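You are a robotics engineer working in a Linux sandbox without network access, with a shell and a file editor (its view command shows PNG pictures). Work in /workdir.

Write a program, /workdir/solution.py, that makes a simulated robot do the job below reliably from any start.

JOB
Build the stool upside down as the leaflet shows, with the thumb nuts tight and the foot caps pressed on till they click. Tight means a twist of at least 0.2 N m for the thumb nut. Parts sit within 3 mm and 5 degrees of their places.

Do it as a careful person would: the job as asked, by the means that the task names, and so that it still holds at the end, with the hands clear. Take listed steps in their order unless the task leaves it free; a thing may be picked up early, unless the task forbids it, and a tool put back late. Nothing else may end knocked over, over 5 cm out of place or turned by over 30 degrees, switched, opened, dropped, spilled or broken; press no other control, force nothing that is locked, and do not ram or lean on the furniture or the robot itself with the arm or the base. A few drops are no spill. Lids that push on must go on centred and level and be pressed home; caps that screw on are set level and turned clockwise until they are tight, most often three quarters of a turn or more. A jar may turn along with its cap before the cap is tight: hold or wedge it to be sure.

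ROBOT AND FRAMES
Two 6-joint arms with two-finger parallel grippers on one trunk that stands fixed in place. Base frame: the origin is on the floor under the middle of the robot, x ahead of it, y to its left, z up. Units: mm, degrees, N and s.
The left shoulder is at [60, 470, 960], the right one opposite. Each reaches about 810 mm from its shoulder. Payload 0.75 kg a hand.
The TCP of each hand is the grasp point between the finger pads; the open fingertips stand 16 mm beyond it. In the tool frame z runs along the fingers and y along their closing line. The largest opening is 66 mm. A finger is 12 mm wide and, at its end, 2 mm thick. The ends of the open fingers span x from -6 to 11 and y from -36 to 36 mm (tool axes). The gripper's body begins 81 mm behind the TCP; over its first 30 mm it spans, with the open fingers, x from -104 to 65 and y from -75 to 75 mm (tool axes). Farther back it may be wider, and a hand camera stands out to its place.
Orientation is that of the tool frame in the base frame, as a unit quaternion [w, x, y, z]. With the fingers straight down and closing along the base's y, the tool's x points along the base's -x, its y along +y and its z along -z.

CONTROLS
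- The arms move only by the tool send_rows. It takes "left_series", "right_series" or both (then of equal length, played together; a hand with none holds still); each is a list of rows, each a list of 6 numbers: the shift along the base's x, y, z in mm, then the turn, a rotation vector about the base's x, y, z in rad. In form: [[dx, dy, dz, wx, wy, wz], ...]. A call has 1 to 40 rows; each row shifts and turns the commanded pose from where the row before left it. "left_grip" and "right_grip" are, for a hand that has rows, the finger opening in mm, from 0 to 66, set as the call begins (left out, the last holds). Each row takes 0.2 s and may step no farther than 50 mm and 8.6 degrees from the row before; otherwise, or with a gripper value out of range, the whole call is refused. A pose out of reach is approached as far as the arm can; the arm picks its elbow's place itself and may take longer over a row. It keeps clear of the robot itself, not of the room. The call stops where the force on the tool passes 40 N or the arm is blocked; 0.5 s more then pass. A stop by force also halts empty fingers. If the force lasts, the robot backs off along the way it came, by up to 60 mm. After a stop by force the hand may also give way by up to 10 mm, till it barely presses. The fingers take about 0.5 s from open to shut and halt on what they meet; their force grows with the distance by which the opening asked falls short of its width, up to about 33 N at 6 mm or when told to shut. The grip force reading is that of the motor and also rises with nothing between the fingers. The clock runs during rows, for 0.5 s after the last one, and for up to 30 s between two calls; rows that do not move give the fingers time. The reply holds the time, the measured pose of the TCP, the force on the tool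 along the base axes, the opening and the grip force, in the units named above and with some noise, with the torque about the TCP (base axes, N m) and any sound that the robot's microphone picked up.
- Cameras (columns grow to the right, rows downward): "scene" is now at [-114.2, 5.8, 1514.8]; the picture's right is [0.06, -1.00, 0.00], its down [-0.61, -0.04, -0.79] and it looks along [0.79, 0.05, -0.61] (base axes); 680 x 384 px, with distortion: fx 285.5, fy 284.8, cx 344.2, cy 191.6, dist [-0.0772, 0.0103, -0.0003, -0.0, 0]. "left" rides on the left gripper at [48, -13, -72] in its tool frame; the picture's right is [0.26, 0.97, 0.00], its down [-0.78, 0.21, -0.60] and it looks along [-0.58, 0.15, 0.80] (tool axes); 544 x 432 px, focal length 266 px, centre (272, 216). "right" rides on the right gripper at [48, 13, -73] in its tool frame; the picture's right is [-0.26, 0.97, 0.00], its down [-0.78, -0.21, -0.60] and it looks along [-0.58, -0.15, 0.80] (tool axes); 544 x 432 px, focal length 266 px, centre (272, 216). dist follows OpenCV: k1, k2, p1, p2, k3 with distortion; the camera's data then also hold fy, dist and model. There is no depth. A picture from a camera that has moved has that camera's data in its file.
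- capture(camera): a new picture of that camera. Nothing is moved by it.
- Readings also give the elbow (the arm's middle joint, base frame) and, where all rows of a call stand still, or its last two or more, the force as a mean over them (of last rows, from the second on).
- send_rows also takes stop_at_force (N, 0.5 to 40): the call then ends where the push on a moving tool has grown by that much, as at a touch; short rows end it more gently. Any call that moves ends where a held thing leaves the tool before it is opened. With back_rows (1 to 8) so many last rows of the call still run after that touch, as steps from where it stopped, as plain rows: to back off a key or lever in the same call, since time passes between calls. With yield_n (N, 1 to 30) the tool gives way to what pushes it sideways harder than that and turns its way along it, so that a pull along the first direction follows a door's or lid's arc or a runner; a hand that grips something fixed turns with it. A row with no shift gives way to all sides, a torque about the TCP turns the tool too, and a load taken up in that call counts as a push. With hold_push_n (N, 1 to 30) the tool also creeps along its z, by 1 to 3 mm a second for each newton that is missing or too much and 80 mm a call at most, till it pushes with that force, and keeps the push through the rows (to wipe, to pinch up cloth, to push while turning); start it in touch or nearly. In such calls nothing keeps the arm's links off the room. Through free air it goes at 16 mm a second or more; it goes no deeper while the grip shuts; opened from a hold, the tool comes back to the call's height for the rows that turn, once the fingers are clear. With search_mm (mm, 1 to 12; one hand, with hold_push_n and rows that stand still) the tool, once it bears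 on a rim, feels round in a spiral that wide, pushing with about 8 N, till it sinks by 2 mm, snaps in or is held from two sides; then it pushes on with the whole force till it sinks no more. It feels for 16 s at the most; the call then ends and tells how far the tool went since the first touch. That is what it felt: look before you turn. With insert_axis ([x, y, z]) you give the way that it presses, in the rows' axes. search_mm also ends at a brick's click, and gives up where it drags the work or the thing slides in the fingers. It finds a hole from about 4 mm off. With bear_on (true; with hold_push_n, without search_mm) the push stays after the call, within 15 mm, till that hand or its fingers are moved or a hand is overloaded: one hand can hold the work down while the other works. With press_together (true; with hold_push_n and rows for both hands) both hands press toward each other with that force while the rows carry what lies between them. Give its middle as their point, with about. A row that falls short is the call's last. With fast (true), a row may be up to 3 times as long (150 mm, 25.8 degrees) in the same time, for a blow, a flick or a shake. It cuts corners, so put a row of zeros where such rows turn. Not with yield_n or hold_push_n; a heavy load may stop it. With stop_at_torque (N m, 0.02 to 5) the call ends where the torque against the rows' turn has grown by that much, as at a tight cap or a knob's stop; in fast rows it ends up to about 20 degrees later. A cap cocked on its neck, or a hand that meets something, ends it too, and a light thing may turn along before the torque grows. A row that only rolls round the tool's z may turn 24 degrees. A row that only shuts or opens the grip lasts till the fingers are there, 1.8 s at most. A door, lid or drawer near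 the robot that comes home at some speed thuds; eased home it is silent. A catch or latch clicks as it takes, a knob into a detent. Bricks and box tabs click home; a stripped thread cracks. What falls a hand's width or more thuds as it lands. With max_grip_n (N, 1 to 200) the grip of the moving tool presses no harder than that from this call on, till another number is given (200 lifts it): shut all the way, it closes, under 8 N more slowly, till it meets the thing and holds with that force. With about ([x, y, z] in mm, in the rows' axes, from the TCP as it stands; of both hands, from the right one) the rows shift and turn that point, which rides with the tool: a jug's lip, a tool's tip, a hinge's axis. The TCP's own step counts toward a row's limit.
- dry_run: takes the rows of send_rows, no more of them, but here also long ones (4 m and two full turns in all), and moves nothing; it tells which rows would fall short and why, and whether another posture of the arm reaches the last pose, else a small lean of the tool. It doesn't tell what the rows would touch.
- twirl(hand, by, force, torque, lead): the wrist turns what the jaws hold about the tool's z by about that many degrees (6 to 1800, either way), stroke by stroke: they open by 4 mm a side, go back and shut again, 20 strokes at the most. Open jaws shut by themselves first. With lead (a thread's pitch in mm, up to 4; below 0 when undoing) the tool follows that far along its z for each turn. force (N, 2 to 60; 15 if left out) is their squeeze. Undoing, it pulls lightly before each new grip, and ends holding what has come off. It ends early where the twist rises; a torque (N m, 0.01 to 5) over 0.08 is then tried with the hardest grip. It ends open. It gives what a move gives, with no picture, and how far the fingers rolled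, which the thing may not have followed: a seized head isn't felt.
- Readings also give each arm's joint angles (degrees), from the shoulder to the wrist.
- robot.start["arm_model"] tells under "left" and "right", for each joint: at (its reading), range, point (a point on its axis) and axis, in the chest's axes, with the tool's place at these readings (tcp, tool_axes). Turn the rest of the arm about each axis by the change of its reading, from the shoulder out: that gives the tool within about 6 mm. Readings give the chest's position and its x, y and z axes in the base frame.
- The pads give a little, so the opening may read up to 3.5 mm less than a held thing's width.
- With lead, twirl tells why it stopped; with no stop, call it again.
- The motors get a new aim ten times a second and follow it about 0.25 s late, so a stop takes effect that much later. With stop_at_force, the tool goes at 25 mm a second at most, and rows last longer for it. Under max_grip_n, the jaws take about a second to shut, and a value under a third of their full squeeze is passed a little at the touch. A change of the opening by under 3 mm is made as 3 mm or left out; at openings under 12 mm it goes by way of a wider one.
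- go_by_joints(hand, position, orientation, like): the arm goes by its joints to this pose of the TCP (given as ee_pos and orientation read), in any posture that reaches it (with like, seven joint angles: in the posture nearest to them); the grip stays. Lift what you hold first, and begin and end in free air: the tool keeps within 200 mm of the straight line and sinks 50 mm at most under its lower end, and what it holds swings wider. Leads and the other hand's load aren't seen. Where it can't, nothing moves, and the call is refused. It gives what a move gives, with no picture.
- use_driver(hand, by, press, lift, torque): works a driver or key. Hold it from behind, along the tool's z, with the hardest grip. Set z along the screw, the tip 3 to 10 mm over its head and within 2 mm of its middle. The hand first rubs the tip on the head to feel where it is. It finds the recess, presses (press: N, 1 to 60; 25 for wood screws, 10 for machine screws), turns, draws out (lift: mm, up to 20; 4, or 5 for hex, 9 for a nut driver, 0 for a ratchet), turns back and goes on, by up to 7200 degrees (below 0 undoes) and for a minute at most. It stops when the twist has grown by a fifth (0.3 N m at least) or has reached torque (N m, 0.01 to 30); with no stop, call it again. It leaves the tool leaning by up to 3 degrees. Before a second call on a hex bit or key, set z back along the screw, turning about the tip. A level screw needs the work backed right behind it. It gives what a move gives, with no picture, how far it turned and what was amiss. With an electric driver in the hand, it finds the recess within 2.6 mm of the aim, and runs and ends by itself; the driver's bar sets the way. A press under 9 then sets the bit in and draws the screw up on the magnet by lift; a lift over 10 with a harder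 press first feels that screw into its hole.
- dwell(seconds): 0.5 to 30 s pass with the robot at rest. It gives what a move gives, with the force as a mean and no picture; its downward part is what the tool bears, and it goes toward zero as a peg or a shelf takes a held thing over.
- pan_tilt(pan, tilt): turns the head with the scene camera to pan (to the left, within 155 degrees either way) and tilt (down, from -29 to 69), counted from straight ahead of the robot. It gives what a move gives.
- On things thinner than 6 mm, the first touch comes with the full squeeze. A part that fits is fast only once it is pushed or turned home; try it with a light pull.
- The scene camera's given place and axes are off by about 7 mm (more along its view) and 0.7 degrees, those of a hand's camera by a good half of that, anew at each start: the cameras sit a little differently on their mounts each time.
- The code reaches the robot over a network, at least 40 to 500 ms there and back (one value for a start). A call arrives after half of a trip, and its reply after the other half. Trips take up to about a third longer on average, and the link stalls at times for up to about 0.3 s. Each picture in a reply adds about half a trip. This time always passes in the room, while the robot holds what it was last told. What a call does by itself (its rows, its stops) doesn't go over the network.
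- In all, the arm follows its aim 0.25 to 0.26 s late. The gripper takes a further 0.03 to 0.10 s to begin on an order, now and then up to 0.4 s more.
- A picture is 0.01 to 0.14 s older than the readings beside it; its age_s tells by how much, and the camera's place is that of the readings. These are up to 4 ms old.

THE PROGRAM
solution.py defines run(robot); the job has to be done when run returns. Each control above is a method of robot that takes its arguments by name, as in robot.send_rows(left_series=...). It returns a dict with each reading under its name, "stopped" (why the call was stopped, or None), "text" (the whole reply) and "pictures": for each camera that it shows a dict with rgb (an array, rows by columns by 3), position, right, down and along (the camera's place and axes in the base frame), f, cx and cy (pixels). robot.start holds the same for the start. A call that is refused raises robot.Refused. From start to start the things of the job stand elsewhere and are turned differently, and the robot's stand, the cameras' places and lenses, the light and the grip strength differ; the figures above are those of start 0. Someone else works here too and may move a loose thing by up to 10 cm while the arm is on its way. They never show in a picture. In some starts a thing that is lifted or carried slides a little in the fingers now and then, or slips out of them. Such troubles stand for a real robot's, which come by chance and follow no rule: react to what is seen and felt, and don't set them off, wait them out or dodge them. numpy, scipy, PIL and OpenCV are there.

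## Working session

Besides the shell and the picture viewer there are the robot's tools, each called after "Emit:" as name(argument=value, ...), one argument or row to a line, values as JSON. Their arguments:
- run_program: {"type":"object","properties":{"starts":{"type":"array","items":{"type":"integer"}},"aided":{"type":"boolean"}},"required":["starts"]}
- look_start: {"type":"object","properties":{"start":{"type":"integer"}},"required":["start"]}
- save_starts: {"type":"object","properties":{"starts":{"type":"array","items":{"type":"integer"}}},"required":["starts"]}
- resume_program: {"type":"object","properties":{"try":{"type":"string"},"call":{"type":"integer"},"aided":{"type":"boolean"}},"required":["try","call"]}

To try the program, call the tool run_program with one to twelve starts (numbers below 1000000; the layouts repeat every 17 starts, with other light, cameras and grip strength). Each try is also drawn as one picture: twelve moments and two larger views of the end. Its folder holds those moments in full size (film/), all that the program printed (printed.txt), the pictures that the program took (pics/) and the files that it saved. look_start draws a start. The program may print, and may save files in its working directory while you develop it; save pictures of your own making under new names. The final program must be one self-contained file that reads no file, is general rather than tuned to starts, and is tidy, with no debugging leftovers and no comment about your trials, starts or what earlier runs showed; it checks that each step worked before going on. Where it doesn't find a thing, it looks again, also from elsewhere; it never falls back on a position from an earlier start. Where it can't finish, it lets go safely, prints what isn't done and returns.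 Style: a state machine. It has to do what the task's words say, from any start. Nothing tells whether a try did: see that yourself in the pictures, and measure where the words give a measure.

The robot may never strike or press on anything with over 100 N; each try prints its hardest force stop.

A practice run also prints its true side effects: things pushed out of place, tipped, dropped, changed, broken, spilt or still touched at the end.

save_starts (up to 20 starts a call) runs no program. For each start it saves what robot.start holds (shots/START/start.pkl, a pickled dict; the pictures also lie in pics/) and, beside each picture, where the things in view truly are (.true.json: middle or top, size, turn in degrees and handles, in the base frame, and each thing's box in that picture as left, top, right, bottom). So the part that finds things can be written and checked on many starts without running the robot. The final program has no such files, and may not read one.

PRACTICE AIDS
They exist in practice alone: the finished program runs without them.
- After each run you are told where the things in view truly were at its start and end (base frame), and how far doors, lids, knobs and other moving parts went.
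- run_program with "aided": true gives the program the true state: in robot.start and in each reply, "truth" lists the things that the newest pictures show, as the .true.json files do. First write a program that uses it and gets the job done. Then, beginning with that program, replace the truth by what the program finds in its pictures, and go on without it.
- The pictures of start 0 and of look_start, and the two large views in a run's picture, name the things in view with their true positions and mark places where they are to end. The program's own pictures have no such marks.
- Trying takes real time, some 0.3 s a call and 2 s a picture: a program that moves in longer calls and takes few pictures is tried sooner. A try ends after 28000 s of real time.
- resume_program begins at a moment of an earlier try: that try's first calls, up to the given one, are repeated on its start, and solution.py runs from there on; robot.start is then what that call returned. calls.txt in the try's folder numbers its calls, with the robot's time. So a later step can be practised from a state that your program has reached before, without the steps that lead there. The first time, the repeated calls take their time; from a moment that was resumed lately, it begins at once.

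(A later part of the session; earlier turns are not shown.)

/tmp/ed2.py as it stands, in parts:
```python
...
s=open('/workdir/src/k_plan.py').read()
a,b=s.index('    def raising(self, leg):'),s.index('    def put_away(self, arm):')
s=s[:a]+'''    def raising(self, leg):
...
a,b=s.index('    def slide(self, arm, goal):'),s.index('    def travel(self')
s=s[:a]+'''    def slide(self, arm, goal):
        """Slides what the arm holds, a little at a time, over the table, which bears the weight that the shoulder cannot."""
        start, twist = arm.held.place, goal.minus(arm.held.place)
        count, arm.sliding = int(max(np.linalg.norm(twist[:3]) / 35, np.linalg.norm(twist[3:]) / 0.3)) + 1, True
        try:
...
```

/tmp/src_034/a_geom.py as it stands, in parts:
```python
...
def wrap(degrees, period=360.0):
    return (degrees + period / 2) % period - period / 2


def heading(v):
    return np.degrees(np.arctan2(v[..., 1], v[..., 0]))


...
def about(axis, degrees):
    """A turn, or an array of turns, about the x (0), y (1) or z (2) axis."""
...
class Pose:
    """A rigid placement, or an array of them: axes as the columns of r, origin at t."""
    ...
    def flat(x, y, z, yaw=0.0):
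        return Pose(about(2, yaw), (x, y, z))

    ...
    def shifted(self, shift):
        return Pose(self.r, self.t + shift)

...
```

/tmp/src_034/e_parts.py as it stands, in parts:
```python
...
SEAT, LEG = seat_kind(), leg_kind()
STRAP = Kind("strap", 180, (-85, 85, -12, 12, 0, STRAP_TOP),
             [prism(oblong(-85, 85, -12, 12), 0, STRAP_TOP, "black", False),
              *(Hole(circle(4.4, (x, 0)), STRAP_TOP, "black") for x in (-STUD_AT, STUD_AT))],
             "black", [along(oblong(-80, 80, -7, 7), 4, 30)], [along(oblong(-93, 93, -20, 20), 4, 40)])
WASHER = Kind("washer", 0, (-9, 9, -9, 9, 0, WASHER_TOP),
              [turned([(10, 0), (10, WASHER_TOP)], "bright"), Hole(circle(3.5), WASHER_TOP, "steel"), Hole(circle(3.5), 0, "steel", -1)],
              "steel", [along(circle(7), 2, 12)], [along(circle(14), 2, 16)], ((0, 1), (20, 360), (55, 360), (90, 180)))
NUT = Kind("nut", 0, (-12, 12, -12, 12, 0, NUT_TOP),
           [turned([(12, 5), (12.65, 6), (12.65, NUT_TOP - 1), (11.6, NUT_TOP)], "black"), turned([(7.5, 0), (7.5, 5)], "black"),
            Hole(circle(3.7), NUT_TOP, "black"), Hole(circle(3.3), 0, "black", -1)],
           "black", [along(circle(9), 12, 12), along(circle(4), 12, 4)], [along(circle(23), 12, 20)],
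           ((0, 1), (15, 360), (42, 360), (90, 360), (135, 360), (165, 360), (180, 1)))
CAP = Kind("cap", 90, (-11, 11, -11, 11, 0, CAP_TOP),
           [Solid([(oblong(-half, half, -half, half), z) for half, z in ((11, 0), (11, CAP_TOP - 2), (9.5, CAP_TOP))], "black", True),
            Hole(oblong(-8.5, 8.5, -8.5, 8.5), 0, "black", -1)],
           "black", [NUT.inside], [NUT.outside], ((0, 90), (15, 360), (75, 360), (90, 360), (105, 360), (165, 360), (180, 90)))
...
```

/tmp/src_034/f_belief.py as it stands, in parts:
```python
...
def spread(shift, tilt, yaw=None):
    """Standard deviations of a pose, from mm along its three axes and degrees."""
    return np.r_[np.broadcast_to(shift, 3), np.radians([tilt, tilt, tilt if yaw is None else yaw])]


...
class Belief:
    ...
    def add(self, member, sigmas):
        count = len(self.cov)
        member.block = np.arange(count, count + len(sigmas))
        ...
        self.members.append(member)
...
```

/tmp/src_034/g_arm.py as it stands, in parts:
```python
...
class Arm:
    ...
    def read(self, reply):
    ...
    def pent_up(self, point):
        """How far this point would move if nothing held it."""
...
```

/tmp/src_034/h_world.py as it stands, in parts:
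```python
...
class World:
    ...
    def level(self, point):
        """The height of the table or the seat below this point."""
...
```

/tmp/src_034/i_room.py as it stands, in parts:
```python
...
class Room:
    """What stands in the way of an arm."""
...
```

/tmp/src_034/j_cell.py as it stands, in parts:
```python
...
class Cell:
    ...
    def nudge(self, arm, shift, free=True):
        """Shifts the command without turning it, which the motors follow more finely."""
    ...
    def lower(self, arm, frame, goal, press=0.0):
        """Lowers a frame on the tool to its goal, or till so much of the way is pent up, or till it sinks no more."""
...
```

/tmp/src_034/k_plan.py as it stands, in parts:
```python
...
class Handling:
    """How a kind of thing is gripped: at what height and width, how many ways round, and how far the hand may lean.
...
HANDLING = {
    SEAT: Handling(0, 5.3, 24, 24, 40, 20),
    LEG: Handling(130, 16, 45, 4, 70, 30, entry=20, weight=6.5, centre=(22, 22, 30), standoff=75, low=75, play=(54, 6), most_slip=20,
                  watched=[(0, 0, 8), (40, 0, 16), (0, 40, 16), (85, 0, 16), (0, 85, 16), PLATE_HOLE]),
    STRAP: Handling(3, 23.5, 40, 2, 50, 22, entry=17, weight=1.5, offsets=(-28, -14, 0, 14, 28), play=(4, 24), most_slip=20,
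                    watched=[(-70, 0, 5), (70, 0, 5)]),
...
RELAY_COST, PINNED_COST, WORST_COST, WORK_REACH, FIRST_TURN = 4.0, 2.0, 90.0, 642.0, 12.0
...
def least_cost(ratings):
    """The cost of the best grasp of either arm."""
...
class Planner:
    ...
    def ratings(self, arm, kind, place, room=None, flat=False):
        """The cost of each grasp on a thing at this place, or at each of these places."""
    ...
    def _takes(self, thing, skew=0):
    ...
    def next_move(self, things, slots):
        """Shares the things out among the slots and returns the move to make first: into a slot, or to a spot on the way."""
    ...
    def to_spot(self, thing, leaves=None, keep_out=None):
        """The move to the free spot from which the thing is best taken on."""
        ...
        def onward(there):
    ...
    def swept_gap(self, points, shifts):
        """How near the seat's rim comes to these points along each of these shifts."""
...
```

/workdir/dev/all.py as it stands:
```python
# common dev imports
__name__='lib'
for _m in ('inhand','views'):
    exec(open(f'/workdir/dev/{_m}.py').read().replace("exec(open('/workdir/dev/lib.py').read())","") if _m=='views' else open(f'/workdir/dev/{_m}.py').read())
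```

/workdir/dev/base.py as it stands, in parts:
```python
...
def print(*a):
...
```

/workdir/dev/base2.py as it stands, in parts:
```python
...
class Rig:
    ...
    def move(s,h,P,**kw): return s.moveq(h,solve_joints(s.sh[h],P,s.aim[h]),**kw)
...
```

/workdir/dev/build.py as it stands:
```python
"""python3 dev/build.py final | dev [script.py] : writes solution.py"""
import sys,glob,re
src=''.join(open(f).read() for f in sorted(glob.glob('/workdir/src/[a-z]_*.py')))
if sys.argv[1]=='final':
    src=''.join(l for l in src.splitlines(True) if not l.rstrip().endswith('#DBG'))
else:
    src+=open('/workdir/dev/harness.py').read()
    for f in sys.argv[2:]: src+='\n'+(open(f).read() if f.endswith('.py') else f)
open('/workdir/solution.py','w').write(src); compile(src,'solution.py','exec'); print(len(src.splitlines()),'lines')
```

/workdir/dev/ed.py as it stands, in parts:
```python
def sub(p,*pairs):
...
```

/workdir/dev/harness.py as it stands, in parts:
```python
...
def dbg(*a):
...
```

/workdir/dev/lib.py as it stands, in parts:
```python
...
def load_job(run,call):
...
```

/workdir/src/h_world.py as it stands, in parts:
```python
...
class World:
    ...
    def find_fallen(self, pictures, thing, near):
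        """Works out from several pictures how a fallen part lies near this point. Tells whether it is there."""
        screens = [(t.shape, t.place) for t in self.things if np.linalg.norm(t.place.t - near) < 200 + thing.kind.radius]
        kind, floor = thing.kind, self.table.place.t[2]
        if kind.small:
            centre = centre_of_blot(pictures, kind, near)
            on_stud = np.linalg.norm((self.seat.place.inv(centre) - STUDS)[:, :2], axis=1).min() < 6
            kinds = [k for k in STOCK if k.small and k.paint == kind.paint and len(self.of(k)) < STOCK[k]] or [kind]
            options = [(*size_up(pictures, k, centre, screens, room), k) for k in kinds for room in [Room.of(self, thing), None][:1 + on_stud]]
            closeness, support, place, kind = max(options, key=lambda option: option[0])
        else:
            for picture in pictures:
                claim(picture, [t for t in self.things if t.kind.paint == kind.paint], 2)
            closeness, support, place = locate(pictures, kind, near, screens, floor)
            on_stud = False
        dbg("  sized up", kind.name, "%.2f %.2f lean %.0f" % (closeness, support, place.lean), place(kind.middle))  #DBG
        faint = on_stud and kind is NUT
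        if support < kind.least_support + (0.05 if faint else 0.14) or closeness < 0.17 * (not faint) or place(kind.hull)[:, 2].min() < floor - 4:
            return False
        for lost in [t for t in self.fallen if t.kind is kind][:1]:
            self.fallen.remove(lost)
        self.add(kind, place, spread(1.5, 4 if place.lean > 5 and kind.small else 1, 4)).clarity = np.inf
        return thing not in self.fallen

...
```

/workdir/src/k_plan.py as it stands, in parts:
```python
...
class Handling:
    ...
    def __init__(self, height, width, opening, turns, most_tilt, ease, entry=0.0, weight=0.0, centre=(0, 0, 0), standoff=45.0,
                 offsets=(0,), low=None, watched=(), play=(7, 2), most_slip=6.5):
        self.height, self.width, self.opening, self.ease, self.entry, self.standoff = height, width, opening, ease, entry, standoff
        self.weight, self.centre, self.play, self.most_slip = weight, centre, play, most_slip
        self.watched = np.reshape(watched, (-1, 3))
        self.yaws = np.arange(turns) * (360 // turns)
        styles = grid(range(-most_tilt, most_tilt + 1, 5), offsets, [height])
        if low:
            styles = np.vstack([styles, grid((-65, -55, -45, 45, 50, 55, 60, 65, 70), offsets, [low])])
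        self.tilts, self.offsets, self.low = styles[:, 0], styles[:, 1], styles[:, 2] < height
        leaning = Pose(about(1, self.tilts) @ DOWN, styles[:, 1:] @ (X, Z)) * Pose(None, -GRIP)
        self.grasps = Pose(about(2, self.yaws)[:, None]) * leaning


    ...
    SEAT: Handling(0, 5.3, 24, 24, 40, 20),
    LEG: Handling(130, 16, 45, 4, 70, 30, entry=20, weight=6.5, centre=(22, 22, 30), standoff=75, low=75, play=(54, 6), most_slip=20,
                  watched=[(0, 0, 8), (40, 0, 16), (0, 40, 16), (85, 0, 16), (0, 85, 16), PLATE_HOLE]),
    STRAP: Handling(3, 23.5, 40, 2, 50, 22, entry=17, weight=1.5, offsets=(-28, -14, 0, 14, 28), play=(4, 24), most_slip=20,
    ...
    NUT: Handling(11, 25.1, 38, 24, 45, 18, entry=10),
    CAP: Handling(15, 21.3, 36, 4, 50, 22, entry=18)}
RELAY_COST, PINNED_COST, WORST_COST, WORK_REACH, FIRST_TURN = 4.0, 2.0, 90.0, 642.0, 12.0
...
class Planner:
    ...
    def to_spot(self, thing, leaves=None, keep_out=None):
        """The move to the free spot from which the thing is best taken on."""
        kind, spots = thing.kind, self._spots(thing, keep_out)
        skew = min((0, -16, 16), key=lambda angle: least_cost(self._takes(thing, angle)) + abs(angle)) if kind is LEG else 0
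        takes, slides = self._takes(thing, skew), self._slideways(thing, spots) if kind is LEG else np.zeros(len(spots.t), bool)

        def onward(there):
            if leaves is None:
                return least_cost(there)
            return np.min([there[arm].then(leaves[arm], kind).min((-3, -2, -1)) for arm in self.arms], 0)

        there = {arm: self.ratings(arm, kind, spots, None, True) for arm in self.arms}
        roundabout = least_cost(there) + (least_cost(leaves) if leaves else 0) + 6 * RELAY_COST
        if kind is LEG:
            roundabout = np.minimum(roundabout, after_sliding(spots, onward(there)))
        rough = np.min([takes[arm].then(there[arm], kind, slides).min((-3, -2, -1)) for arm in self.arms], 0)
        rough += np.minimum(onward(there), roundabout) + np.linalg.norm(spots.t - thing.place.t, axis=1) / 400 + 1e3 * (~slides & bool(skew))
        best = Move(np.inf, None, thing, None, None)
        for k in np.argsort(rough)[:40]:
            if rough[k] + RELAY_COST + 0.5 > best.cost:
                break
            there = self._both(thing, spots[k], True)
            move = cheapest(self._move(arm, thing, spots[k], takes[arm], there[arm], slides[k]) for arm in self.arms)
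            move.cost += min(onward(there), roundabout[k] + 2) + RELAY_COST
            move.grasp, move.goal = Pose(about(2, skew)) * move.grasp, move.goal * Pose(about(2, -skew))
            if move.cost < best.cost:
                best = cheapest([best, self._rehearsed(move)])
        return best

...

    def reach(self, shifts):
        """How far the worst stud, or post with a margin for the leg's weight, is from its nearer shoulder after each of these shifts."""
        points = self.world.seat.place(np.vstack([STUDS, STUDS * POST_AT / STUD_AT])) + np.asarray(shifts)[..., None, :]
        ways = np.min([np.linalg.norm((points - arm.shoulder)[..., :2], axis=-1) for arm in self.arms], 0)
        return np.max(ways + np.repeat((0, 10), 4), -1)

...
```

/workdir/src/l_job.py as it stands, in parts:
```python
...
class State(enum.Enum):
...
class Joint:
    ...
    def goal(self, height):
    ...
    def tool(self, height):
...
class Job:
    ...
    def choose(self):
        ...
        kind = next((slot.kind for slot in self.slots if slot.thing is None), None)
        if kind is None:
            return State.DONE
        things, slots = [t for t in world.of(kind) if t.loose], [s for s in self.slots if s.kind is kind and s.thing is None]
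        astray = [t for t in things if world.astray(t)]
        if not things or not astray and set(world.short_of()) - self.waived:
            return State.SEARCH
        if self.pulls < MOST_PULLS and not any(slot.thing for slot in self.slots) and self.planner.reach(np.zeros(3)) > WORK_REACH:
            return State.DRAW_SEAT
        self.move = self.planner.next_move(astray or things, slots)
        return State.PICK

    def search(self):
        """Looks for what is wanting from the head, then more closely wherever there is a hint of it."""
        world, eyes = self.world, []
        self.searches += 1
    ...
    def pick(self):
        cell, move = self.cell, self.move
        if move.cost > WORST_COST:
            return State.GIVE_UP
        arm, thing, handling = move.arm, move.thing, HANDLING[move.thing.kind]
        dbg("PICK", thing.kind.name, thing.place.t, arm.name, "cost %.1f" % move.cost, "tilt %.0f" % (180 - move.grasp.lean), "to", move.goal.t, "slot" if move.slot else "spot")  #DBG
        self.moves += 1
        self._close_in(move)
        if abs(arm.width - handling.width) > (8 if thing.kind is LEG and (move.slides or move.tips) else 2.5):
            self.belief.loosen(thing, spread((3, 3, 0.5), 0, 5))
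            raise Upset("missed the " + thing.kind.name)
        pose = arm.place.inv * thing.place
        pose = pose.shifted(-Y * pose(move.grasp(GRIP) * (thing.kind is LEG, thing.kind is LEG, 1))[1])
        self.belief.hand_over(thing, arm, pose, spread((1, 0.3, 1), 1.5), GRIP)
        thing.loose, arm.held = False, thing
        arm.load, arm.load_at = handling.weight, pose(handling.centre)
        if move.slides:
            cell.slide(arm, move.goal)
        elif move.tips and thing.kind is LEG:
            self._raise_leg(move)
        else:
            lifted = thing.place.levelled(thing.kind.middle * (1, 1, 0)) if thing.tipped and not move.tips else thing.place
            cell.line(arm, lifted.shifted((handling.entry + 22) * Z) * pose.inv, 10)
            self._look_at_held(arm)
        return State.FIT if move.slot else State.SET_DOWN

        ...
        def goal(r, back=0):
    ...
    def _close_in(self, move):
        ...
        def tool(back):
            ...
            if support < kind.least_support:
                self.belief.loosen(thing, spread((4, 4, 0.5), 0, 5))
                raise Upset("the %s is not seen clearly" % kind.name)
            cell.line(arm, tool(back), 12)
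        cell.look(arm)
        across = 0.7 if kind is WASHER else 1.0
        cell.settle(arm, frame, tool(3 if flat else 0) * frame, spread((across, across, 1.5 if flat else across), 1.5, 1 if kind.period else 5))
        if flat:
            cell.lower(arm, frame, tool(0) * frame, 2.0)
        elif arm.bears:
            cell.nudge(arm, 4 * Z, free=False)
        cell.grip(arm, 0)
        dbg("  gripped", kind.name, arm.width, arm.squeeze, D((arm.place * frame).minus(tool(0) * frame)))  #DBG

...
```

```bash
cd /workdir; cat > /tmp/e.py <<'E'
exec(open('/workdir/dev/ed.py').read())
sub('k_plan',
("""        skew = min((0, -16, 16), key=lambda angle: least_cost(self._takes(thing, angle)) + abs(angle)) if kind is LEG else 0
""","""        skew = min(HANDLING[kind].skews, key=lambda angle: least_cost(self._takes(thing, angle)) + abs(angle))
"""),
("""        rough += np.minimum(onward(there), roundabout) + np.linalg.norm(spots.t - thing.place.t, axis=1) / 400 + 1e3 * (~slides & bool(skew))
""","""        rough += np.minimum(onward(there), roundabout) + np.linalg.norm(spots.t - thing.place.t, axis=1) / 400
        rough += 1e3 * (~slides & (kind is LEG and skew != 0))
"""),
("""    A leg has low grasps too, by which it is slid.\"\"\"""","""    A leg has low grasps too, by which it is slid. A square thing may be taken askew; the fingers square it up.\"\"\""""),
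("""offsets=(0,), low=None, watched=(), play=(7, 2), most_slip=6.5):""","""offsets=(0,), low=None, skews=(0,), watched=(), play=(7, 2), most_slip=6.5):"""),
("""        self.weight, self.centre, self.play, self.most_slip = weight, centre, play, most_slip
""","""        self.weight, self.centre, self.skews, self.play, self.most_slip = weight, centre, skews, play, most_slip
"""),
("""standoff=75, low=75, play=(54, 6), most_slip=20,
                  watched=[""","""standoff=75, low=75, skews=(0, -16, 16),
                  play=(54, 6), most_slip=20, watched=["""),
("""    CAP: Handling(15, 21.3, 36, 4, 50, 22, entry=18)}""","""    CAP: Handling(15, 21.3, 36, 4, 50, 22, entry=18, skews=(0, -10, 10, -20, 20))}"""),
("""    def reach(self, shifts):""","""    def shut_in(self, slots):
        \"\"\"The loose parts that can be taken now, but hardly once legs stand in these slots.\"\"\"
        world, seat, things = self.world, self.world.seat.place, []
        later = Room([(SEAT, seat), *((LEG, seat * slot.pose) for slot in slots)], world.table.place.t[2])
        for thing in world.things:
            if thing.loose and thing.kind in (STRAP, WASHER, NUT, CAP) and self.swept_gap(thing.place.t[None], np.zeros(3)) < 200:
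                cost = least_cost({arm: self.ratings(arm, thing.kind, thing.place, later) for arm in self.arms})
                dbg("  later", thing.kind.name, thing.place.t, "%.1f" % cost)  #DBG
                if cost > 14 and least_cost(self._takes(thing)) < min(cost - 6, 25):
                    things.append(thing)
        return things

    def reach(self, shifts):"""))
sub('l_job',
("""            return State.DRAW_SEAT
        self.move = self.planner.next_move(astray or things, slots)
""","""            return State.DRAW_SEAT
        for thing in self.planner.shut_in(slots) if kind is LEG and not astray else ():
            self.move = self.planner.to_spot(thing, keep_out=lambda p, room: self.planner.swept_gap(p[None], np.zeros(3)) < room + 70)
            if self.move.cost < WORST_COST / 2:
                return State.PICK
        self.move = self.planner.next_move(astray or things, slots)
"""),
("""        pose = arm.place.inv * thing.place
        pose = pose.shifted(-Y""","""        pose = arm.place.inv * thing.place
        if thing.kind is CAP:
            pose = pose * Pose(about(2, wrap(heading(pose.r[1]), 90)))
        pose = pose.shifted(-Y"""),
("""            cell.lower(arm, frame, tool(0) * frame, 2.0)
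        elif arm.bears:
            cell.nudge(arm, 4 * Z, free=False)
""","""            cell.lower(arm, frame, tool(0) * frame, 2.0)
        relief = -arm.pent_up((arm.place * frame).t)[2] - 3 if flat else 4 * arm.bears
        if relief > 1.5:
            cell.nudge(arm, relief * Z, free=False)
"""))
sub('h_world',
("""        self.add(kind, place, spread(1.5, 4 if place.lean > 5 and kind.small else 1, 4)).clarity = np.inf
""","""        sigmas = spread(1.5, 4 if place.lean > 5 and kind.small else 1, 4)
        if kind.small and place.lean < 8 and abs(place.t[2] - self.level(place.t)) < 2.4:
            place, sigmas = Pose.flat(*place.t[:2], self.level(place.t), place.yaw), spread((3, 3, 0.5), 1, 4)
        self.add(kind, place, sigmas).clarity = np.inf
"""))
E
python3 /tmp/e.py; python3 dev/build.py dev; sed -n 1,213p src/a_geom.py | grep -n "def \|class " ; cat dev/upgrade.py; for r in runs/0{2[6-9],3*}_start*; do echo -n "${r#runs/} "; done
```

```text
3019 lines
16:class Upset(Exception):
20:class NoWay(Upset):
26:def unit(v):
30:def turn(vector):
34:def turn_of(matrix):
38:def wrap(degrees, period=360.0):
42:def heading(v):
46:def sigmoid(x):
50:def about(axis, degrees):
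62:def beyond(value, limit, scale):
67:class Pose:
70:    def __init__(self, r=None, t=(0, 0, 0)):
75:    def flat(x, y, z, yaw=0.0):
78:    def __mul__(self, other):
81:    def __call__(self, points):
85:    def __getitem__(self, index):
89:    def inv(self):
93:    def yaw(self):
97:    def lean(self):
100:    def shifted(self, shift):
103:    def levelled(self, point):
108:    def nudged(self, twist):
112:    def minus(self, other):
118:def circle(radius, centre=(0, 0), sides=32):
123:def oblong(x0, x1, y0, y1):
127:def rounded_square(half, radius, steps=5):
136:def along(outline, z, count):
144:def grid(*axes):
148:class Solid:
151:    def __init__(self, levels, paint, creases=False):
172:    def edges(self, eye):
179:    def hides(self, points, eye, grow=-0.15):
195:class Hole:
198:    def __init__(self, outline, z, paint, facing=1):
203:    def edges(self, eye):
208:def turned(profile, paint, centre=(0, 0), sides=32, creases=False):
212:def prism(outline, z0, z1, paint, creases=True):
def upgrade(job):
    w=job.world
    if w.outline is not None and w.outline.shape[1]==2: w.outline=spatial.ConvexHull(w.outline).equations
    for t in w.things: t.__dict__.setdefault('troubles',0)
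    w.__dict__.setdefault('fallen',[]); job.cell.__dict__.setdefault('support',{})
    for s in job.slots: s.__dict__.setdefault('turned',0.0)
    w.__dict__.setdefault('last_seen',{})
    for k,v in dict(waived={RACK},searches=0,fumbles=0).items(): job.__dict__.setdefault(k,v)
    if job.planner and job.planner.handicaps[job.arms[0],LEG].shape[1]!=len(HANDLING[LEG].tilts):
        for a in job.arms: h=job.planner.handicaps[a,LEG]; job.planner.handicaps[a,LEG]=np.c_[h,h[:,[1,3,5,23,24,25,26,27,28]]]
    return job
026_start5 027_start1 027_start10 027_start2 027_start4 027_start5 027_start6 027_start7 027_start8 028_start0 028_start3 029_start1 029_start10 029_start2 029_start4 029_start5 029_start7 029_start8 029_start9 030_start10 030_start5 030_start6 030_start7 031_start0 031_start10 031_start5 031_start6 031_start7 032_start1 032_start11 032_start2 032_start3 032_start4 032_start5 032_start8 032_start9 033_start3 034_start204 034_start205 034_start210 034_start211 034_start214 034_start216 034_start217 034_start218 034_start219 
```

```bash
cd /workdir; cat > /tmp/t.py <<'E'
exec(open('/workdir/dev/all.py').read())
import time,re
for run in sys.argv[1:]:
    L=open(f'/workdir/runs/{run}/dbg.txt').read().splitlines()
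    calls=[int(l.split()[0]) for l in L if 'PICK leg' in l and l.rstrip().endswith('slot')]
    if not calls: continue
    job=load_job(run,calls[0]); W=job.world; P=job.planner
    out=[]
    globals()['dbg']=lambda *a: out.append(a)
    t=time.time(); s=P.shut_in([s for s in job.slots if s.kind is LEG]); 
    print(run,'seat',W.seat.place.t.round()[:2],'%.1fs'%(time.time()-t),[(a[1],*a[2].round().astype(int)[:2].tolist(),a[3]) for a in out if float(a[3])>7],'SHUT',[x.kind.name for x in s])
    for thing in s:
        m=P.to_spot(thing, keep_out=lambda p, room: P.swept_gap(p[None], np.zeros(3)) < room + 70)
        print('    ->',m.arm.name,'%.1f'%m.cost,m.goal.t.round(),'tilt %.0f'%(180-m.grasp.lean))
E
(python3 /tmp/t.py 034_start204 034_start205 034_start210 034_start211 034_start214 034_start216 034_start217 034_start218 034_start219 > /tmp/a.txt 2>&1 &) ; python3 /tmp/t.py 032_start11 032_start2 032_start3 032_start4 032_start5 032_start8 032_start9 $(ls -d runs/*_start16 runs/*_start118 | sed 's#runs/##' | tail -1) 2>&1 | cut -c1-250; sleep 5; cut -c1-250 /tmp/a.txt
```

```text
032_start11 seat [445.  -8.] 0.1s [] SHUT []
032_start2 seat [428.  15.] 0.3s [] SHUT []
032_start3 seat [431.  31.] 0.2s [] SHUT []
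032_start4 seat [402. -49.] 0.2s [] SHUT []
032_start5 seat [424.  48.] 0.3s [] SHUT []
032_start8 seat [445. -20.] 0.3s [] SHUT []
032_start9 seat [432. -11.] 0.2s [] SHUT []
034_start204 seat [416.  42.] 0.4s [] SHUT []
034_start205 seat [414.  72.] 0.2s [('cap', 616, 143, '40.4')] SHUT ['cap']
    -> left 10.6 [370. 330. 740.] tilt 30
034_start210 seat [427.  24.] 0.2s [] SHUT []
034_start211 seat [435.  28.] 0.5s [] SHUT []
034_start214 seat [437. -21.] 0.4s [] SHUT []
034_start216 seat [448. -24.] 0.3s [] SHUT []
034_start217 seat [427. -42.] 0.2s [] SHUT []
034_start218 seat [421. -38.] 0.1s [] SHUT []
034_start219 seat [426. -45.] 0.2s [] SHUT []
```

```bash
cd /workdir; python3 dev/build.py dev "STOP_AT=lambda job: job.upsets>=20 or _S.now>3600"; rm -rf /tmp/src_035; cp -r src /tmp/src_035
```

```text
3021 lines
```

Emit:
run_program(
  starts=[222,223,224,225,226,229,230,232,237],
)

```text
start 222: the program ran to its end; ended at 1848 s after 1201 calls; force stops 0; side effects: none; picture: runs/035_start222/film.png
truly, at the start (base frame, mm): stool seat middle [430.0, 100.0, 761.0], turned -92.0 degrees; tie strap middle [401.0, 426.0, 756.0], turned -95.0 degrees; tie strap middle [454.0, 421.0, 756.0], turned -95.0 degrees; gold stool leg middle [566.0, 465.0, 829.0], turned 180.0 degrees; washer middle [392.0, -147.0, 759.0], turned -88.0 degrees; gold stool leg middle [553.0, 346.0, 829.0], turned -173.0 degrees; washer middle [393.0, -197.0, 759.0], turned -88.0 degrees; gold stool leg middle [597.0, -149.0, 829.0], turned 164.0 degrees; washer middle [395.0, -247.0, 759.0], turned -88.0 degrees; gold stool leg middle [570.0, -346.0, 829.0], turned -119.0 degrees; washer middle [396.0, -297.0, 759.0], turned -88.0 degrees; thumb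 nut middle [465.0, -172.0, 748.0], turned 127.0 degrees; foot cap middle [284.0, 501.0, 752.0], turned 104.0 degrees; thumb nut middle [275.0, -314.0, 748.0], turned -163.0 degrees; foot cap middle [513.0, 571.0, 752.0], turned -122.0 degrees; thumb nut middle [273.0, -149.0, 748.0], turned 141.0 degrees
truly, at the end (base frame, mm): stool seat middle [404.0, 70.0, 761.0], turned -92.0 degrees; tie strap middle [334.0, 73.0, 767.0], turned -92.0 degrees; tie strap middle [475.0, 68.0, 767.0], turned 89.0 degrees; gold stool leg middle [322.0, 157.0, 851.0], turned -91.0 degrees; gold stool leg middle [492.0, 153.0, 851.0], turned 179.0 degrees; washer middle [336.0, 141.0, 771.0], turned 83.0 degrees; gold stool leg middle [487.0, -18.0, 851.0], turned 88.0 degrees; washer middle [332.0, 2.0, 771.0], turned -1.0 degrees; gold stool leg middle [316.0, -12.0, 851.0], turned -2.0 degrees; washer middle [472.0, -2.0, 771.0], turned 28.0 degrees; thumb nut middle [476.0, 138.0, 780.0], turned 77.0 degrees; foot cap middle [275.0, -51.0, 934.0], turned -92.0 degrees; thumb nut middle [336.0, 142.0, 780.0], turned -117.0 degrees; foot cap middle [533.0, 192.0, 934.0], turned -91.0 degrees; thumb nut middle [333.0, 2.0, 781.0], turned -59.0 degrees; foot cap middle [283.0, 198.0, 934.0], turned -1.0 degrees
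The stool is built.

start 223: the program ran to its end; ended at 2713 s after 1357 calls; force stops 0; side effects: none; picture: runs/035_start223/film.png
truly, at the start (base frame, mm): stool seat middle [550.0, 50.0, 761.0], turned -90.0 degrees; tie strap middle [449.0, 361.0, 756.0], turned -94.0 degrees; tie strap middle [503.0, 357.0, 756.0], turned -94.0 degrees; gold stool leg middle [616.0, 389.0, 829.0], turned -12.0 degrees; washer middle [465.0, -163.0, 759.0], turned -76.0 degrees; gold stool leg middle [858.0, 382.0, 829.0], turned -16.0 degrees; washer middle [477.0, -211.0, 759.0], turned -76.0 degrees; gold stool leg middle [699.0, -192.0, 829.0], turned -38.0 degrees; washer middle [489.0, -260.0, 759.0], turned -76.0 degrees; gold stool leg middle [697.0, -372.0, 829.0], turned -175.0 degrees; thumb nut middle [388.0, -309.0, 748.0], turned 63.0 degrees; foot cap middle [472.0, 543.0, 752.0], turned -18.0 degrees; thumb nut middle [402.0, -408.0, 748.0], turned -42.0 degrees; foot cap middle [390.0, 284.0, 752.0], turned -146.0 degrees; thumb nut middle [511.0, -366.0, 748.0], turned 1.0 degrees; foot cap middle [384.0, 232.0, 752.0], turned 47.0 degrees
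truly, at the end (base frame, mm): stool seat middle [430.0, 23.0, 761.0], turned -88.0 degrees; tie strap middle [361.0, 20.0, 767.0], turned 92.0 degrees; tie strap middle [500.0, 25.0, 767.0], turned -88.0 degrees; gold stool leg middle [342.0, 105.0, 851.0], turned -89.0 degrees; gold stool leg middle [512.0, 112.0, 851.0], turned -178.0 degrees; gold stool leg middle [348.0, -64.0, 851.0], turned 2.0 degrees; gold stool leg middle [518.0, -59.0, 851.0], turned 92.0 degrees; thumb nut middle [363.0, -49.0, 780.0], turned 51.0 degrees; foot cap middle [551.0, 154.0, 934.0], turned -88.0 degrees; thumb nut middle [358.0, 91.0, 780.0], turned -147.0 degrees; foot cap middle [301.0, 145.0, 934.0], turned -179.0 degrees; thumb nut middle [503.0, -44.0, 780.0], turned -158.0 degrees; foot cap middle [310.0, -105.0, 934.0], turned -178.0 degrees; thumb nut middle [498.0, 96.0, 780.0], turned -136.0 degrees; foot cap middle [559.0, -97.0, 934.0], turned -178.0 degrees; strap rest middle [476.0, 359.0, 747.0], turned -94.0 degrees
The stool is built.

start 224: the program ran to its end; ended at 1690 s after 982 calls; force stops 0; side effects: none; picture: runs/035_start224/film.png
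truly, at the start (base frame, mm): stool seat middle [430.0, 37.0, 761.0], turned -87.0 degrees; tie strap middle [382.0, 334.0, 756.0], turned -89.0 degrees; tie strap middle [436.0, 335.0, 756.0], turned -89.0 degrees; gold stool leg middle [522.0, 309.0, 829.0], turned 175.0 degrees; washer middle [390.0, -175.0, 759.0], turned -90.0 degrees; gold stool leg middle [681.0, 507.0, 829.0], turned -47.0 degrees; washer middle [390.0, -225.0, 759.0], turned -90.0 degrees; gold stool leg middle [641.0, -288.0, 829.0], turned -15.0 degrees; washer middle [390.0, -275.0, 759.0], turned -90.0 degrees; gold stool leg middle [490.0, -311.0, 829.0], turned 36.0 degrees; washer middle [390.0, -325.0, 759.0], turned -90.0 degrees; thumb nut middle [440.0, -426.0, 748.0], turned 72.0 degrees; foot cap middle [349.0, 544.0, 752.0], turned -31.0 degrees; thumb nut middle [451.0, -176.0, 748.0], turned -174.0 degrees; foot cap middle [460.0, 475.0, 752.0], turned 128.0 degrees; thumb nut middle [354.0, -388.0, 748.0], turned 109.0 degrees
truly, at the end (base frame, mm): stool seat middle [419.0, 22.0, 761.0], turned -87.0 degrees; tie strap middle [348.0, 19.0, 767.0], turned 94.0 degrees; tie strap middle [489.0, 26.0, 767.0], turned -87.0 degrees; gold stool leg middle [329.0, 102.0, 851.0], turned -87.0 degrees; washer middle [485.0, 96.0, 771.0], turned 83.0 degrees; gold stool leg middle [499.0, 112.0, 851.0], turned -176.0 degrees; gold stool leg middle [508.0, -58.0, 851.0], turned 92.0 degrees; gold stool leg middle [338.0, -67.0, 851.0], turned 3.0 degrees; washer middle [493.0, -43.0, 771.0], turned 32.0 degrees; thumb nut middle [353.0, -51.0, 780.0], turned 72.0 degrees; foot cap middle [287.0, 139.0, 934.0], turned 93.0 degrees; thumb nut middle [485.0, 96.0, 780.0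], turned -13.0 degrees; foot cap middle [550.0, -96.0, 934.0], turned 92.0 degrees; thumb nut middle [492.0, -43.0, 780.0], turned -28.0 degrees; foot cap middle [536.0, 155.0, 934.0], turned 4.0 degrees; thumb nut middle [345.0, 88.0, 780.0], turned -158.0 degrees
The stool is built.

start 225: the program ran to its end; ended at 4102 s after 1600 calls; force stops 0; side effects: st nut2 on the floor; picture: runs/035_start225/film.png
truly, at the start (base frame, mm): stool seat middle [499.0, -70.0, 761.0], turned -86.0 degrees; tie strap middle [344.0, 206.0, 756.0], turned -88.0 degrees; tie strap middle [398.0, 208.0, 756.0], turned -88.0 degrees; gold stool leg middle [592.0, 317.0, 829.0], turned -176.0 degrees; washer middle [460.0, -279.0, 759.0], turned -101.0 degrees; gold stool leg middle [577.0, 174.0, 829.0], turned 36.0 degrees; gold stool leg middle [734.0, -553.0, 829.0], turned 158.0 degrees; gold stool leg middle [708.0, -386.0, 829.0], turned -113.0 degrees; washer middle [430.0, -426.0, 759.0], turned -101.0 degrees; thumb nut middle [334.0, -571.0, 748.0], turned -130.0 degrees; foot cap middle [645.0, 420.0, 752.0], turned -130.0 degrees; thumb nut middle [331.0, -286.0, 748.0], turned -111.0 degrees; foot cap middle [728.0, 298.0, 752.0], turned 155.0 degrees; thumb nut middle [611.0, -471.0, 748.0], turned -152.0 degrees; foot cap middle [481.0, 335.0, 752.0], turned -58.0 degrees; thumb nut middle [578.0, -302.0, 748.0], turned 139.0 degrees
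truly, at the end (base frame, mm): stool seat middle [410.0, -72.0, 761.0], turned -91.0 degrees; tie strap middle [341.0, -71.0, 767.0], turned 89.0 degrees; tie strap middle [480.0, -73.0, 767.0], turned -91.0 degrees; gold stool leg middle [496.0, 12.0, 851.0], turned 179.0 degrees; gold stool leg middle [327.0, 15.0, 851.0], turned -91.0 degrees; gold stool leg middle [493.0, -159.0, 851.0], turned 88.0 degrees; gold stool leg middle [323.0, -155.0, 851.0], turned -2.0 degrees; thumb nut middle [338.0, -140.0, 780.0], turned -117.0 degrees; foot cap middle [645.0, 420.0, 752.0], turned -130.0 degrees; thumb nut middle [341.0, 0.0, 780.0], turned 147.0 degrees; foot cap middle [728.0, 298.0, 752.0], turned 155.0 degrees; foot cap middle [481.0, 335.0, 752.0], turned -58.0 degrees; thumb nut middle [478.0, -144.0, 780.0], turned 68.0 degrees; foot cap middle [313.0, 207.0, 752.0], turned -26.0 degrees; washer board middle [444.0, -353.0, 751.0], turned -101.0 degrees
Not done: nut, cap, cap, cap, cap.

start 226: the program ran to its end; ended at 2191 s after 1236 calls; force stops 0; side effects: none; picture: runs/035_start226/film.png
truly, at the start (base frame, mm): stool seat middle [450.0, 100.0, 761.0], turned -90.0 degrees; tie strap middle [401.0, 431.0, 756.0], turned -79.0 degrees; tie strap middle [454.0, 442.0, 756.0], turned -79.0 degrees; gold stool leg middle [574.0, 531.0, 829.0], turned -111.0 degrees; washer middle [323.0, -159.0, 759.0], turned -84.0 degrees; gold stool leg middle [564.0, 378.0, 829.0], turned -163.0 degrees; washer middle [329.0, -209.0, 759.0], turned -84.0 degrees; gold stool leg middle [528.0, -136.0, 829.0], turned -93.0 degrees; washer middle [334.0, -259.0, 759.0], turned -84.0 degrees; gold stool leg middle [749.0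, -244.0, 829.0], turned -86.0 degrees; washer middle [340.0, -309.0, 759.0], turned -84.0 degrees; thumb nut middle [265.0, 37.0, 748.0], turned -70.0 degrees; foot cap middle [336.0, 305.0, 752.0], turned -85.0 degrees; thumb nut middle [269.0, -225.0, 748.0], turned 71.0 degrees; foot cap middle [425.0, 281.0, 752.0], turned 54.0 degrees; thumb nut middle [484.0, -298.0, 748.0], turned 64.0 degrees
truly, at the end (base frame, mm): stool seat middle [421.0, 60.0, 761.0], turned -93.0 degrees; tie strap middle [352.0, 64.0, 767.0], turned -93.0 degrees; tie strap middle [491.0, 56.0, 767.0], turned 87.0 degrees; gold stool leg middle [341.0, 149.0, 851.0], turned -93.0 degrees; washer middle [355.0, 133.0, 771.0], turned -89.0 degrees; gold stool leg middle [510.0, 141.0, 851.0], turned 177.0 degrees; gold stool leg middle [501.0, -30.0, 851.0], turned 87.0 degrees; gold stool leg middle [332.0, -19.0, 851.0], turned -3.0 degrees; thumb nut middle [494.0, 127.0, 780.0], turned -101.0 degrees; foot cap middle [303.0, 191.0, 934.0], turned -93.0 degrees; thumb nut middle [347.0, -6.0, 780.0], turned -44.0 degrees; foot cap middle [539.0, -72.0, 934.0], turned -93.0 degrees; thumb nut middle [487.0, -13.0, 780.0], turned -129.0 degrees; foot cap middle [290.0, -57.0, 934.0], turned 177.0 degrees; thumb nut middle [355.0, 134.0, 780.0], turned 70.0 degrees; foot cap middle [552.0, 178.0, 934.0], turned -92.0 degrees
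The stool is built.

start 229: the program ran to its end; ended at 2264 s after 1260 calls; force stops 0; side effects: none; picture: runs/035_start229/film.png
truly, at the start (base frame, mm): stool seat middle [485.0, -12.0, 761.0], turned -86.0 degrees; tie strap middle [367.0, 276.0, 756.0], turned -87.0 degrees; tie strap middle [420.0, 278.0, 756.0], turned -87.0 degrees; gold stool leg middle [530.0, 357.0, 829.0], turned -35.0 degrees; washer middle [387.0, -234.0, 759.0], turned -112.0 degrees; gold stool leg middle [755.0, 331.0, 829.0], turned 42.0 degrees; washer middle [368.0, -281.0, 759.0], turned -112.0 degrees; gold stool leg middle [645.0, -370.0, 829.0], turned -91.0 degrees; washer middle [349.0, -327.0, 759.0], turned -112.0 degrees; gold stool leg middle [482.0, -434.0, 829.0], turned -85.0 degrees; washer middle [331.0, -373.0, 759.0], turned -112.0 degrees; thumb nut middle [272.0, -464.0, 748.0], turned -68.0 degrees; foot cap middle [402.0, 427.0, 752.0], turned 74.0 degrees; thumb nut middle [500.0, -285.0, 748.0], turned 10.0 degrees; foot cap middle [293.0, 192.0, 752.0], turned 124.0 degrees; thumb nut middle [268.0, -164.0, 748.0], turned -78.0 degrees
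truly, at the end (base frame, mm): stool seat middle [420.0, -32.0, 761.0], turned -80.0 degrees; tie strap middle [351.0, -45.0, 767.0], turned 100.0 degrees; tie strap middle [489.0, -21.0, 767.0], turned -81.0 degrees; gold stool leg middle [322.0, 37.0, 851.0], turned -80.0 degrees; gold stool leg middle [490.0, 65.0, 851.0], turned -171.0 degrees; gold stool leg middle [518.0, -103.0, 851.0], turned 100.0 degrees; gold stool leg middle [350.0, -130.0, 851.0], turned 9.0 degrees; washer middle [339.0, 25.0, 771.0], turned 35.0 degrees; thumb nut middle [339.0, 25.0, 780.0], turned -115.0 degrees; foot cap middle [523.0, 111.0, 934.0], turned 99.0 degrees; thumb nut middle [477.0, 48.0, 780.0], turned 113.0 degrees; foot cap middle [317.0, -176.0, 934.0], turned -170.0 degrees; thumb nut middle [362.0, -113.0, 780.0], turned 116.0 degrees; foot cap middle [564.0, -135.0, 934.0], turned 100.0 degrees; thumb nut middle [500.0, -90.0, 780.0], turned 56.0 degrees; foot cap middle [276.0, 70.0, 934.0], turned 100.0 degrees
The stool is built.

start 230: the program ran to its end; ended at 1840 s after 1203 calls; force stops 0; side effects: none; picture: runs/035_start230/film.png
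truly, at the start (base frame, mm): stool seat middle [508.0, -26.0, 761.0], turned -177.0 degrees; tie strap middle [387.0, 236.0, 756.0], turned -82.0 degrees; tie strap middle [441.0, 244.0, 756.0], turned -82.0 degrees; gold stool leg middle [591.0, 240.0, 829.0], turned 75.0 degrees; washer middle [418.0, -281.0, 759.0], turned -97.0 degrees; gold stool leg middle [845.0, 271.0, 829.0], turned -58.0 degrees; washer middle [412.0, -331.0, 759.0], turned -97.0 degrees; gold stool leg middle [695.0, -370.0, 829.0], turned -128.0 degrees; washer middle [406.0, -381.0, 759.0], turned -97.0 degrees; gold stool leg middle [468.0, -556.0, 829.0], turned -28.0 degrees; washer middle [400.0, -430.0, 759.0], turned -97.0 degrees; thumb nut middle [309.0, -180.0, 748.0], turned -104.0 degrees; foot cap middle [307.0, 367.0, 752.0], turned 144.0 degrees; thumb nut middle [320.0, -305.0, 748.0], turned 87.0 degrees; foot cap middle [490.0, 364.0, 752.0], turned 177.0 degrees; thumb nut middle [563.0, -255.0, 748.0], turned -70.0 degrees
truly, at the end (base frame, mm): stool seat middle [435.0, -9.0, 761.0], turned -180.0 degrees; tie strap middle [436.0, -78.0, 767.0], turned -179.0 degrees; tie strap middle [434.0, 61.0, 767.0], turned -179.0 degrees; gold stool leg middle [350.0, 75.0, 851.0], turned -89.0 degrees; gold stool leg middle [519.0, 77.0, 851.0], turned -179.0 degrees; gold stool leg middle [521.0, -93.0, 851.0], turned 90.0 degrees; gold stool leg middle [351.0, -94.0, 851.0], turned 0.0 degrees; thumb nut middle [506.0, -78.0, 780.0], turned -5.0 degrees; foot cap middle [561.0, -133.0, 934.0], turned 179.0 degrees; thumb nut middle [364.0, 61.0, 780.0], turned -14.0 degrees; foot cap middle [558.0, 118.0, 934.0], turned 91.0 degrees; thumb nut middle [504.0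, 62.0, 780.0], turned 59.0 degrees; foot cap middle [309.0, 114.0, 934.0], turned 1.0 degrees; thumb nut middle [366.0, -79.0, 780.0], turned 11.0 degrees; foot cap middle [311.0, -134.0, 934.0], turned 0.0 degrees; washer board middle [409.0, -356.0, 751.0], turned -97.0 degrees
The stool is built.

start 232: the program ran to its end; ended at 2128 s after 1360 calls; force stops 2, the hardest at 50 N; side effects: none; picture: runs/035_start232/film.png
truly, at the start (base frame, mm): stool seat middle [504.0, -69.0, 761.0], turned 177.0 degrees; tie strap middle [489.0, 239.0, 756.0], turned -90.0 degrees; tie strap middle [543.0, 240.0, 756.0], turned -90.0 degrees; gold stool leg middle [717.0, 350.0, 829.0], turned 70.0 degrees; washer middle [474.0, -276.0, 759.0], turned -83.0 degrees; gold stool leg middle [647.0, 196.0, 829.0], turned 8.0 degrees; washer middle [480.0, -325.0, 759.0], turned -83.0 degrees; gold stool leg middle [689.0, -558.0, 829.0], turned -131.0 degrees; gold stool leg middle [684.0, -422.0, 829.0], turned -94.0 degrees; thumb nut middle [404.0, -469.0, 748.0], turned -85.0 degrees; foot cap middle [520.0, 394.0, 752.0], turned -64.0 degrees; thumb nut middle [421.0, -348.0, 748.0], turned -165.0 degrees; foot cap middle [463.0, 124.0, 752.0], turned -142.0 degrees; thumb nut middle [506.0, -506.0, 748.0], turned 73.0 degrees; foot cap middle [422.0, 282.0, 752.0], turned -153.0 degrees; thumb nut middle [580.0, -270.0, 748.0], turned -126.0 degrees
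truly, at the end (base frame, mm): stool seat middle [441.0, -20.0, 761.0], turned -180.0 degrees; tie strap middle [443.0, -89.0, 767.0], turned 0.0 degrees; tie strap middle [442.0, 51.0, 767.0], turned -180.0 degrees; gold stool leg middle [526.0, 66.0, 851.0], turned -179.0 degrees; gold stool leg middle [356.0, 64.0, 851.0], turned -90.0 degrees; washer middle [371.0, 50.0, 771.0], turned -128.0 degrees; gold stool leg middle [357.0, -106.0, 851.0], turned 0.0 degrees; gold stool leg middle [528.0, -104.0, 851.0], turned 90.0 degrees; thumb nut middle [372.0, -90.0, 780.0], turned -20.0 degrees; foot cap middle [565.0, 106.0, 934.0], turned 1.0 degrees; thumb nut middle [371.0, 50.0, 780.0], turned -43.0 degrees; foot cap middle [317.0, -146.0, 934.0], turned 180.0 degrees; thumb nut middle [512.0, -89.0, 780.0], turned -69.0 degrees; foot cap middle [316.0, 104.0, 934.0], turned 0.0 degrees; thumb nut middle [511.0, 51.0, 780.0], turned -29.0 degrees; foot cap middle [568.0, -144.0, 934.0], turned -91.0 degrees
The stool is built.

start 237: the program ran to its end; ended at 2264 s after 1270 calls; force stops 0; side effects: none; picture: runs/035_start237/film.png
truly, at the start (base frame, mm): stool seat middle [450.0, 100.0, 761.0], turned -90.0 degrees; tie strap middle [340.0, 446.0, 756.0], turned -115.0 degrees; tie strap middle [389.0, 423.0, 756.0], turned -115.0 degrees; gold stool leg middle [576.0, 583.0, 829.0], turned -141.0 degrees; washer middle [398.0, -125.0, 759.0], turned -90.0 degrees; gold stool leg middle [543.0, 375.0, 829.0], turned -170.0 degrees; washer middle [399.0, -175.0, 759.0], turned -90.0 degrees; gold stool leg middle [497.0, -136.0, 829.0], turned -179.0 degrees; washer middle [399.0, -225.0, 759.0], turned -90.0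 degrees; gold stool leg middle [691.0, -307.0, 829.0], turned -49.0 degrees; washer middle [400.0, -275.0, 759.0], turned -90.0 degrees; thumb nut middle [447.0, -376.0, 748.0], turned 178.0 degrees; foot cap middle [343.0, 610.0, 752.0], turned -69.0 degrees; thumb nut middle [635.0, -192.0, 748.0], turned 109.0 degrees; foot cap middle [472.0, 287.0, 752.0], turned 60.0 degrees; thumb nut middle [287.0, -120.0, 748.0], turned -15.0 degrees
truly, at the end (base frame, mm): stool seat middle [403.0, 69.0, 761.0], turned -88.0 degrees; tie strap middle [473.0, 72.0, 767.0], turned -88.0 degrees; tie strap middle [333.0, 65.0, 767.0], turned -88.0 degrees; gold stool leg middle [485.0, 157.0, 851.0], turned -178.0 degrees; gold stool leg middle [315.0, 151.0, 851.0], turned -88.0 degrees; washer middle [330.0, 137.0, 771.0], turned -74.0 degrees; gold stool leg middle [491.0, -13.0, 851.0], turned 92.0 degrees; washer middle [336.0, -4.0, 771.0], turned 5.0 degrees; gold stool leg middle [321.0, -20.0, 851.0], turned 2.0 degrees; washer middle [476.0, 2.0, 771.0], turned 64.0 degrees; thumb nut middle [336.0, -4.0, 780.0], turned -103.0 degrees; foot cap middle [524.0, 198.0, 934.0], turned 92.0 degrees; thumb nut middle [330.0, 136.0, 780.0], turned 114.0 degrees; foot cap middle [532.0, -51.0, 934.0], turned -177.0 degrees; thumb nut middle [476.0, 2.0, 780.0], turned -95.0 degrees; foot cap middle [274.0, 189.0, 934.0], turned -178.0 degrees
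The stool is built.
```

```bash
cd /workdir; for s in 222 223 224 225 226 229 230 232 237; do echo "== $s"; grep "UPSET\|sized up\|GIVE" runs/035_start$s/dbg.txt | cut -c1-170; done
```

```text
== 222
 159  214.8 UPSET SET_DOWN NoWay('out of reach')
== 223
 289  519.3 UPSET PICK NoWay('out of reach')
 447  808.4   sized up nut 0.13 0.30 lean 42 [906.53 223.71 758.54]
 507 1003.2   sized up cap 0.31 0.59 lean 0 [384.6  280.31 751.07]
 551 1151.3   sized up nut -2.56 0.25 lean 135 [336.44 204.74 769.75]
 574 1236.6   sized up nut 0.25 0.50 lean 0 [ 504.74 -370.23  746.93]
== 224
== 225
 488  885.7 UPSET FIT Upset('stopped in row 9 (right hand): the held thing left the tool; the commanded pose is now the measured one')
 505  925.5   sized up nut -0.29 0.08 lean 90 [456.38  67.31 797.08]
 554 1086.2   sized up nut -0.00 0.18 lean 90 [360.2  173.06 749.61]
 587 1209.7   sized up nut 0.05 0.12 lean 42 [337.41  64.65 788.44]
 596 1249.5   sized up nut 0.10 0.19 lean 0 [332.05  76.98 779.42]
 606 1289.5   sized up nut -0.19 0.16 lean 180 [ 546.57 -144.92  753.57]
 749 1776.4   sized up nut -1.73 0.17 lean 42 [337.85 164.1  737.84]
 763 1834.0   sized up nut -0.03 0.17 lean 90 [351.14 261.75 749.66]
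1242 2909.8   sized up nut -0.20 0.32 lean 0 [339.27 165.77 741.83]
1294 3078.0   sized up nut -0.02 0.14 lean 165 [365.86 180.28 747.74]
1308 3138.1   sized up nut -0.02 0.17 lean 15 [ 298.87 -187.    769.33]
1333 3227.2   sized up nut -0.53 0.18 lean 42 [ 510.17 -167.37  801.44]
1362 3329.3   sized up nut 0.20 0.34 lean 90 [329.83  75.39 775.24]
1452 3650.5   sized up nut -0.11 0.12 lean 42 [512.47  84.2  762.02]
1458 3667.7   sized up nut -0.97 0.15 lean 0 [341.85 165.79 738.04]
1492 3782.5   sized up nut -0.88 0.18 lean 15 [341.46 252.71 740.21]
1530 3893.7   sized up nut 0.07 0.18 lean 15 [351.42 182.82 750.28]
== 226
 269  442.0 UPSET PICK Upset('the leg is not where it was')
== 229
 828 1364.3 UPSET FIT Upset('the nut does not go on')
 832 1372.0 UPSET SET_DOWN Upset('stopped in row 6 (right hand): the held thing left the tool; the commanded pose is now the measured one')
 855 1451.5   sized up nut 0.28 0.47 lean 0 [340.75  18.68 788.69]
 872 1485.9 UPSET FIT Upset('stopped in row 4 (left hand): the held thing left the tool; the commanded pose is now the measured one')
 884 1508.1   sized up nut 0.08 0.22 lean 90 [296.47  49.86 773.46]
 893 1542.5   sized up nut -0.27 0.00 lean 180 [360.16  72.02 753.49]
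 914 1621.2   sized up nut 0.29 0.51 lean 0 [338.73  19.64 786.91]
 994 1788.8 UPSET PICK Upset('the nut is not where it was')
== 230
 278  381.4 UPSET SET_DOWN NoWay('out of reach')
== 232
 204  300.8 UPSET PICK Upset('the leg has slipped in the fingers')
 539  751.1 UPSET FIT Upset('stopped in row 4 (left hand): the held thing left the tool; the commanded pose is now the measured one')
 553  786.7   sized up washer 0.39 0.78 lean 20 [493.39  47.16 767.5 ]
 560  808.5 UPSET PICK Upset('stopped in row 4 (left hand): the force on the tool passed its limit at 50 N (the readings are from after the stop); the commanded pose is n
 570  827.7 UPSET PICK Upset('stopped in row 3 (left hand): the force on the tool passed its limit at 40 N (the readings are from after the stop); the commanded pose is n
 583  857.2   sized up washer 0.39 0.82 lean 0 [492.83  47.52 770.68]
 600  883.9 UPSET PICK Upset('the washer has slipped in the fingers')
== 237
 185  320.9 UPSET FIT Upset('stopped in row 2 (right hand): the arm was blocked; the commanded pose is now the measured one')
 297  510.1   sized up leg 0.48 0.76 lean 0 [ 636.37 -419.16  828.54]
 366  638.4 UPSET FIT Upset('the stool is not where it was')
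```

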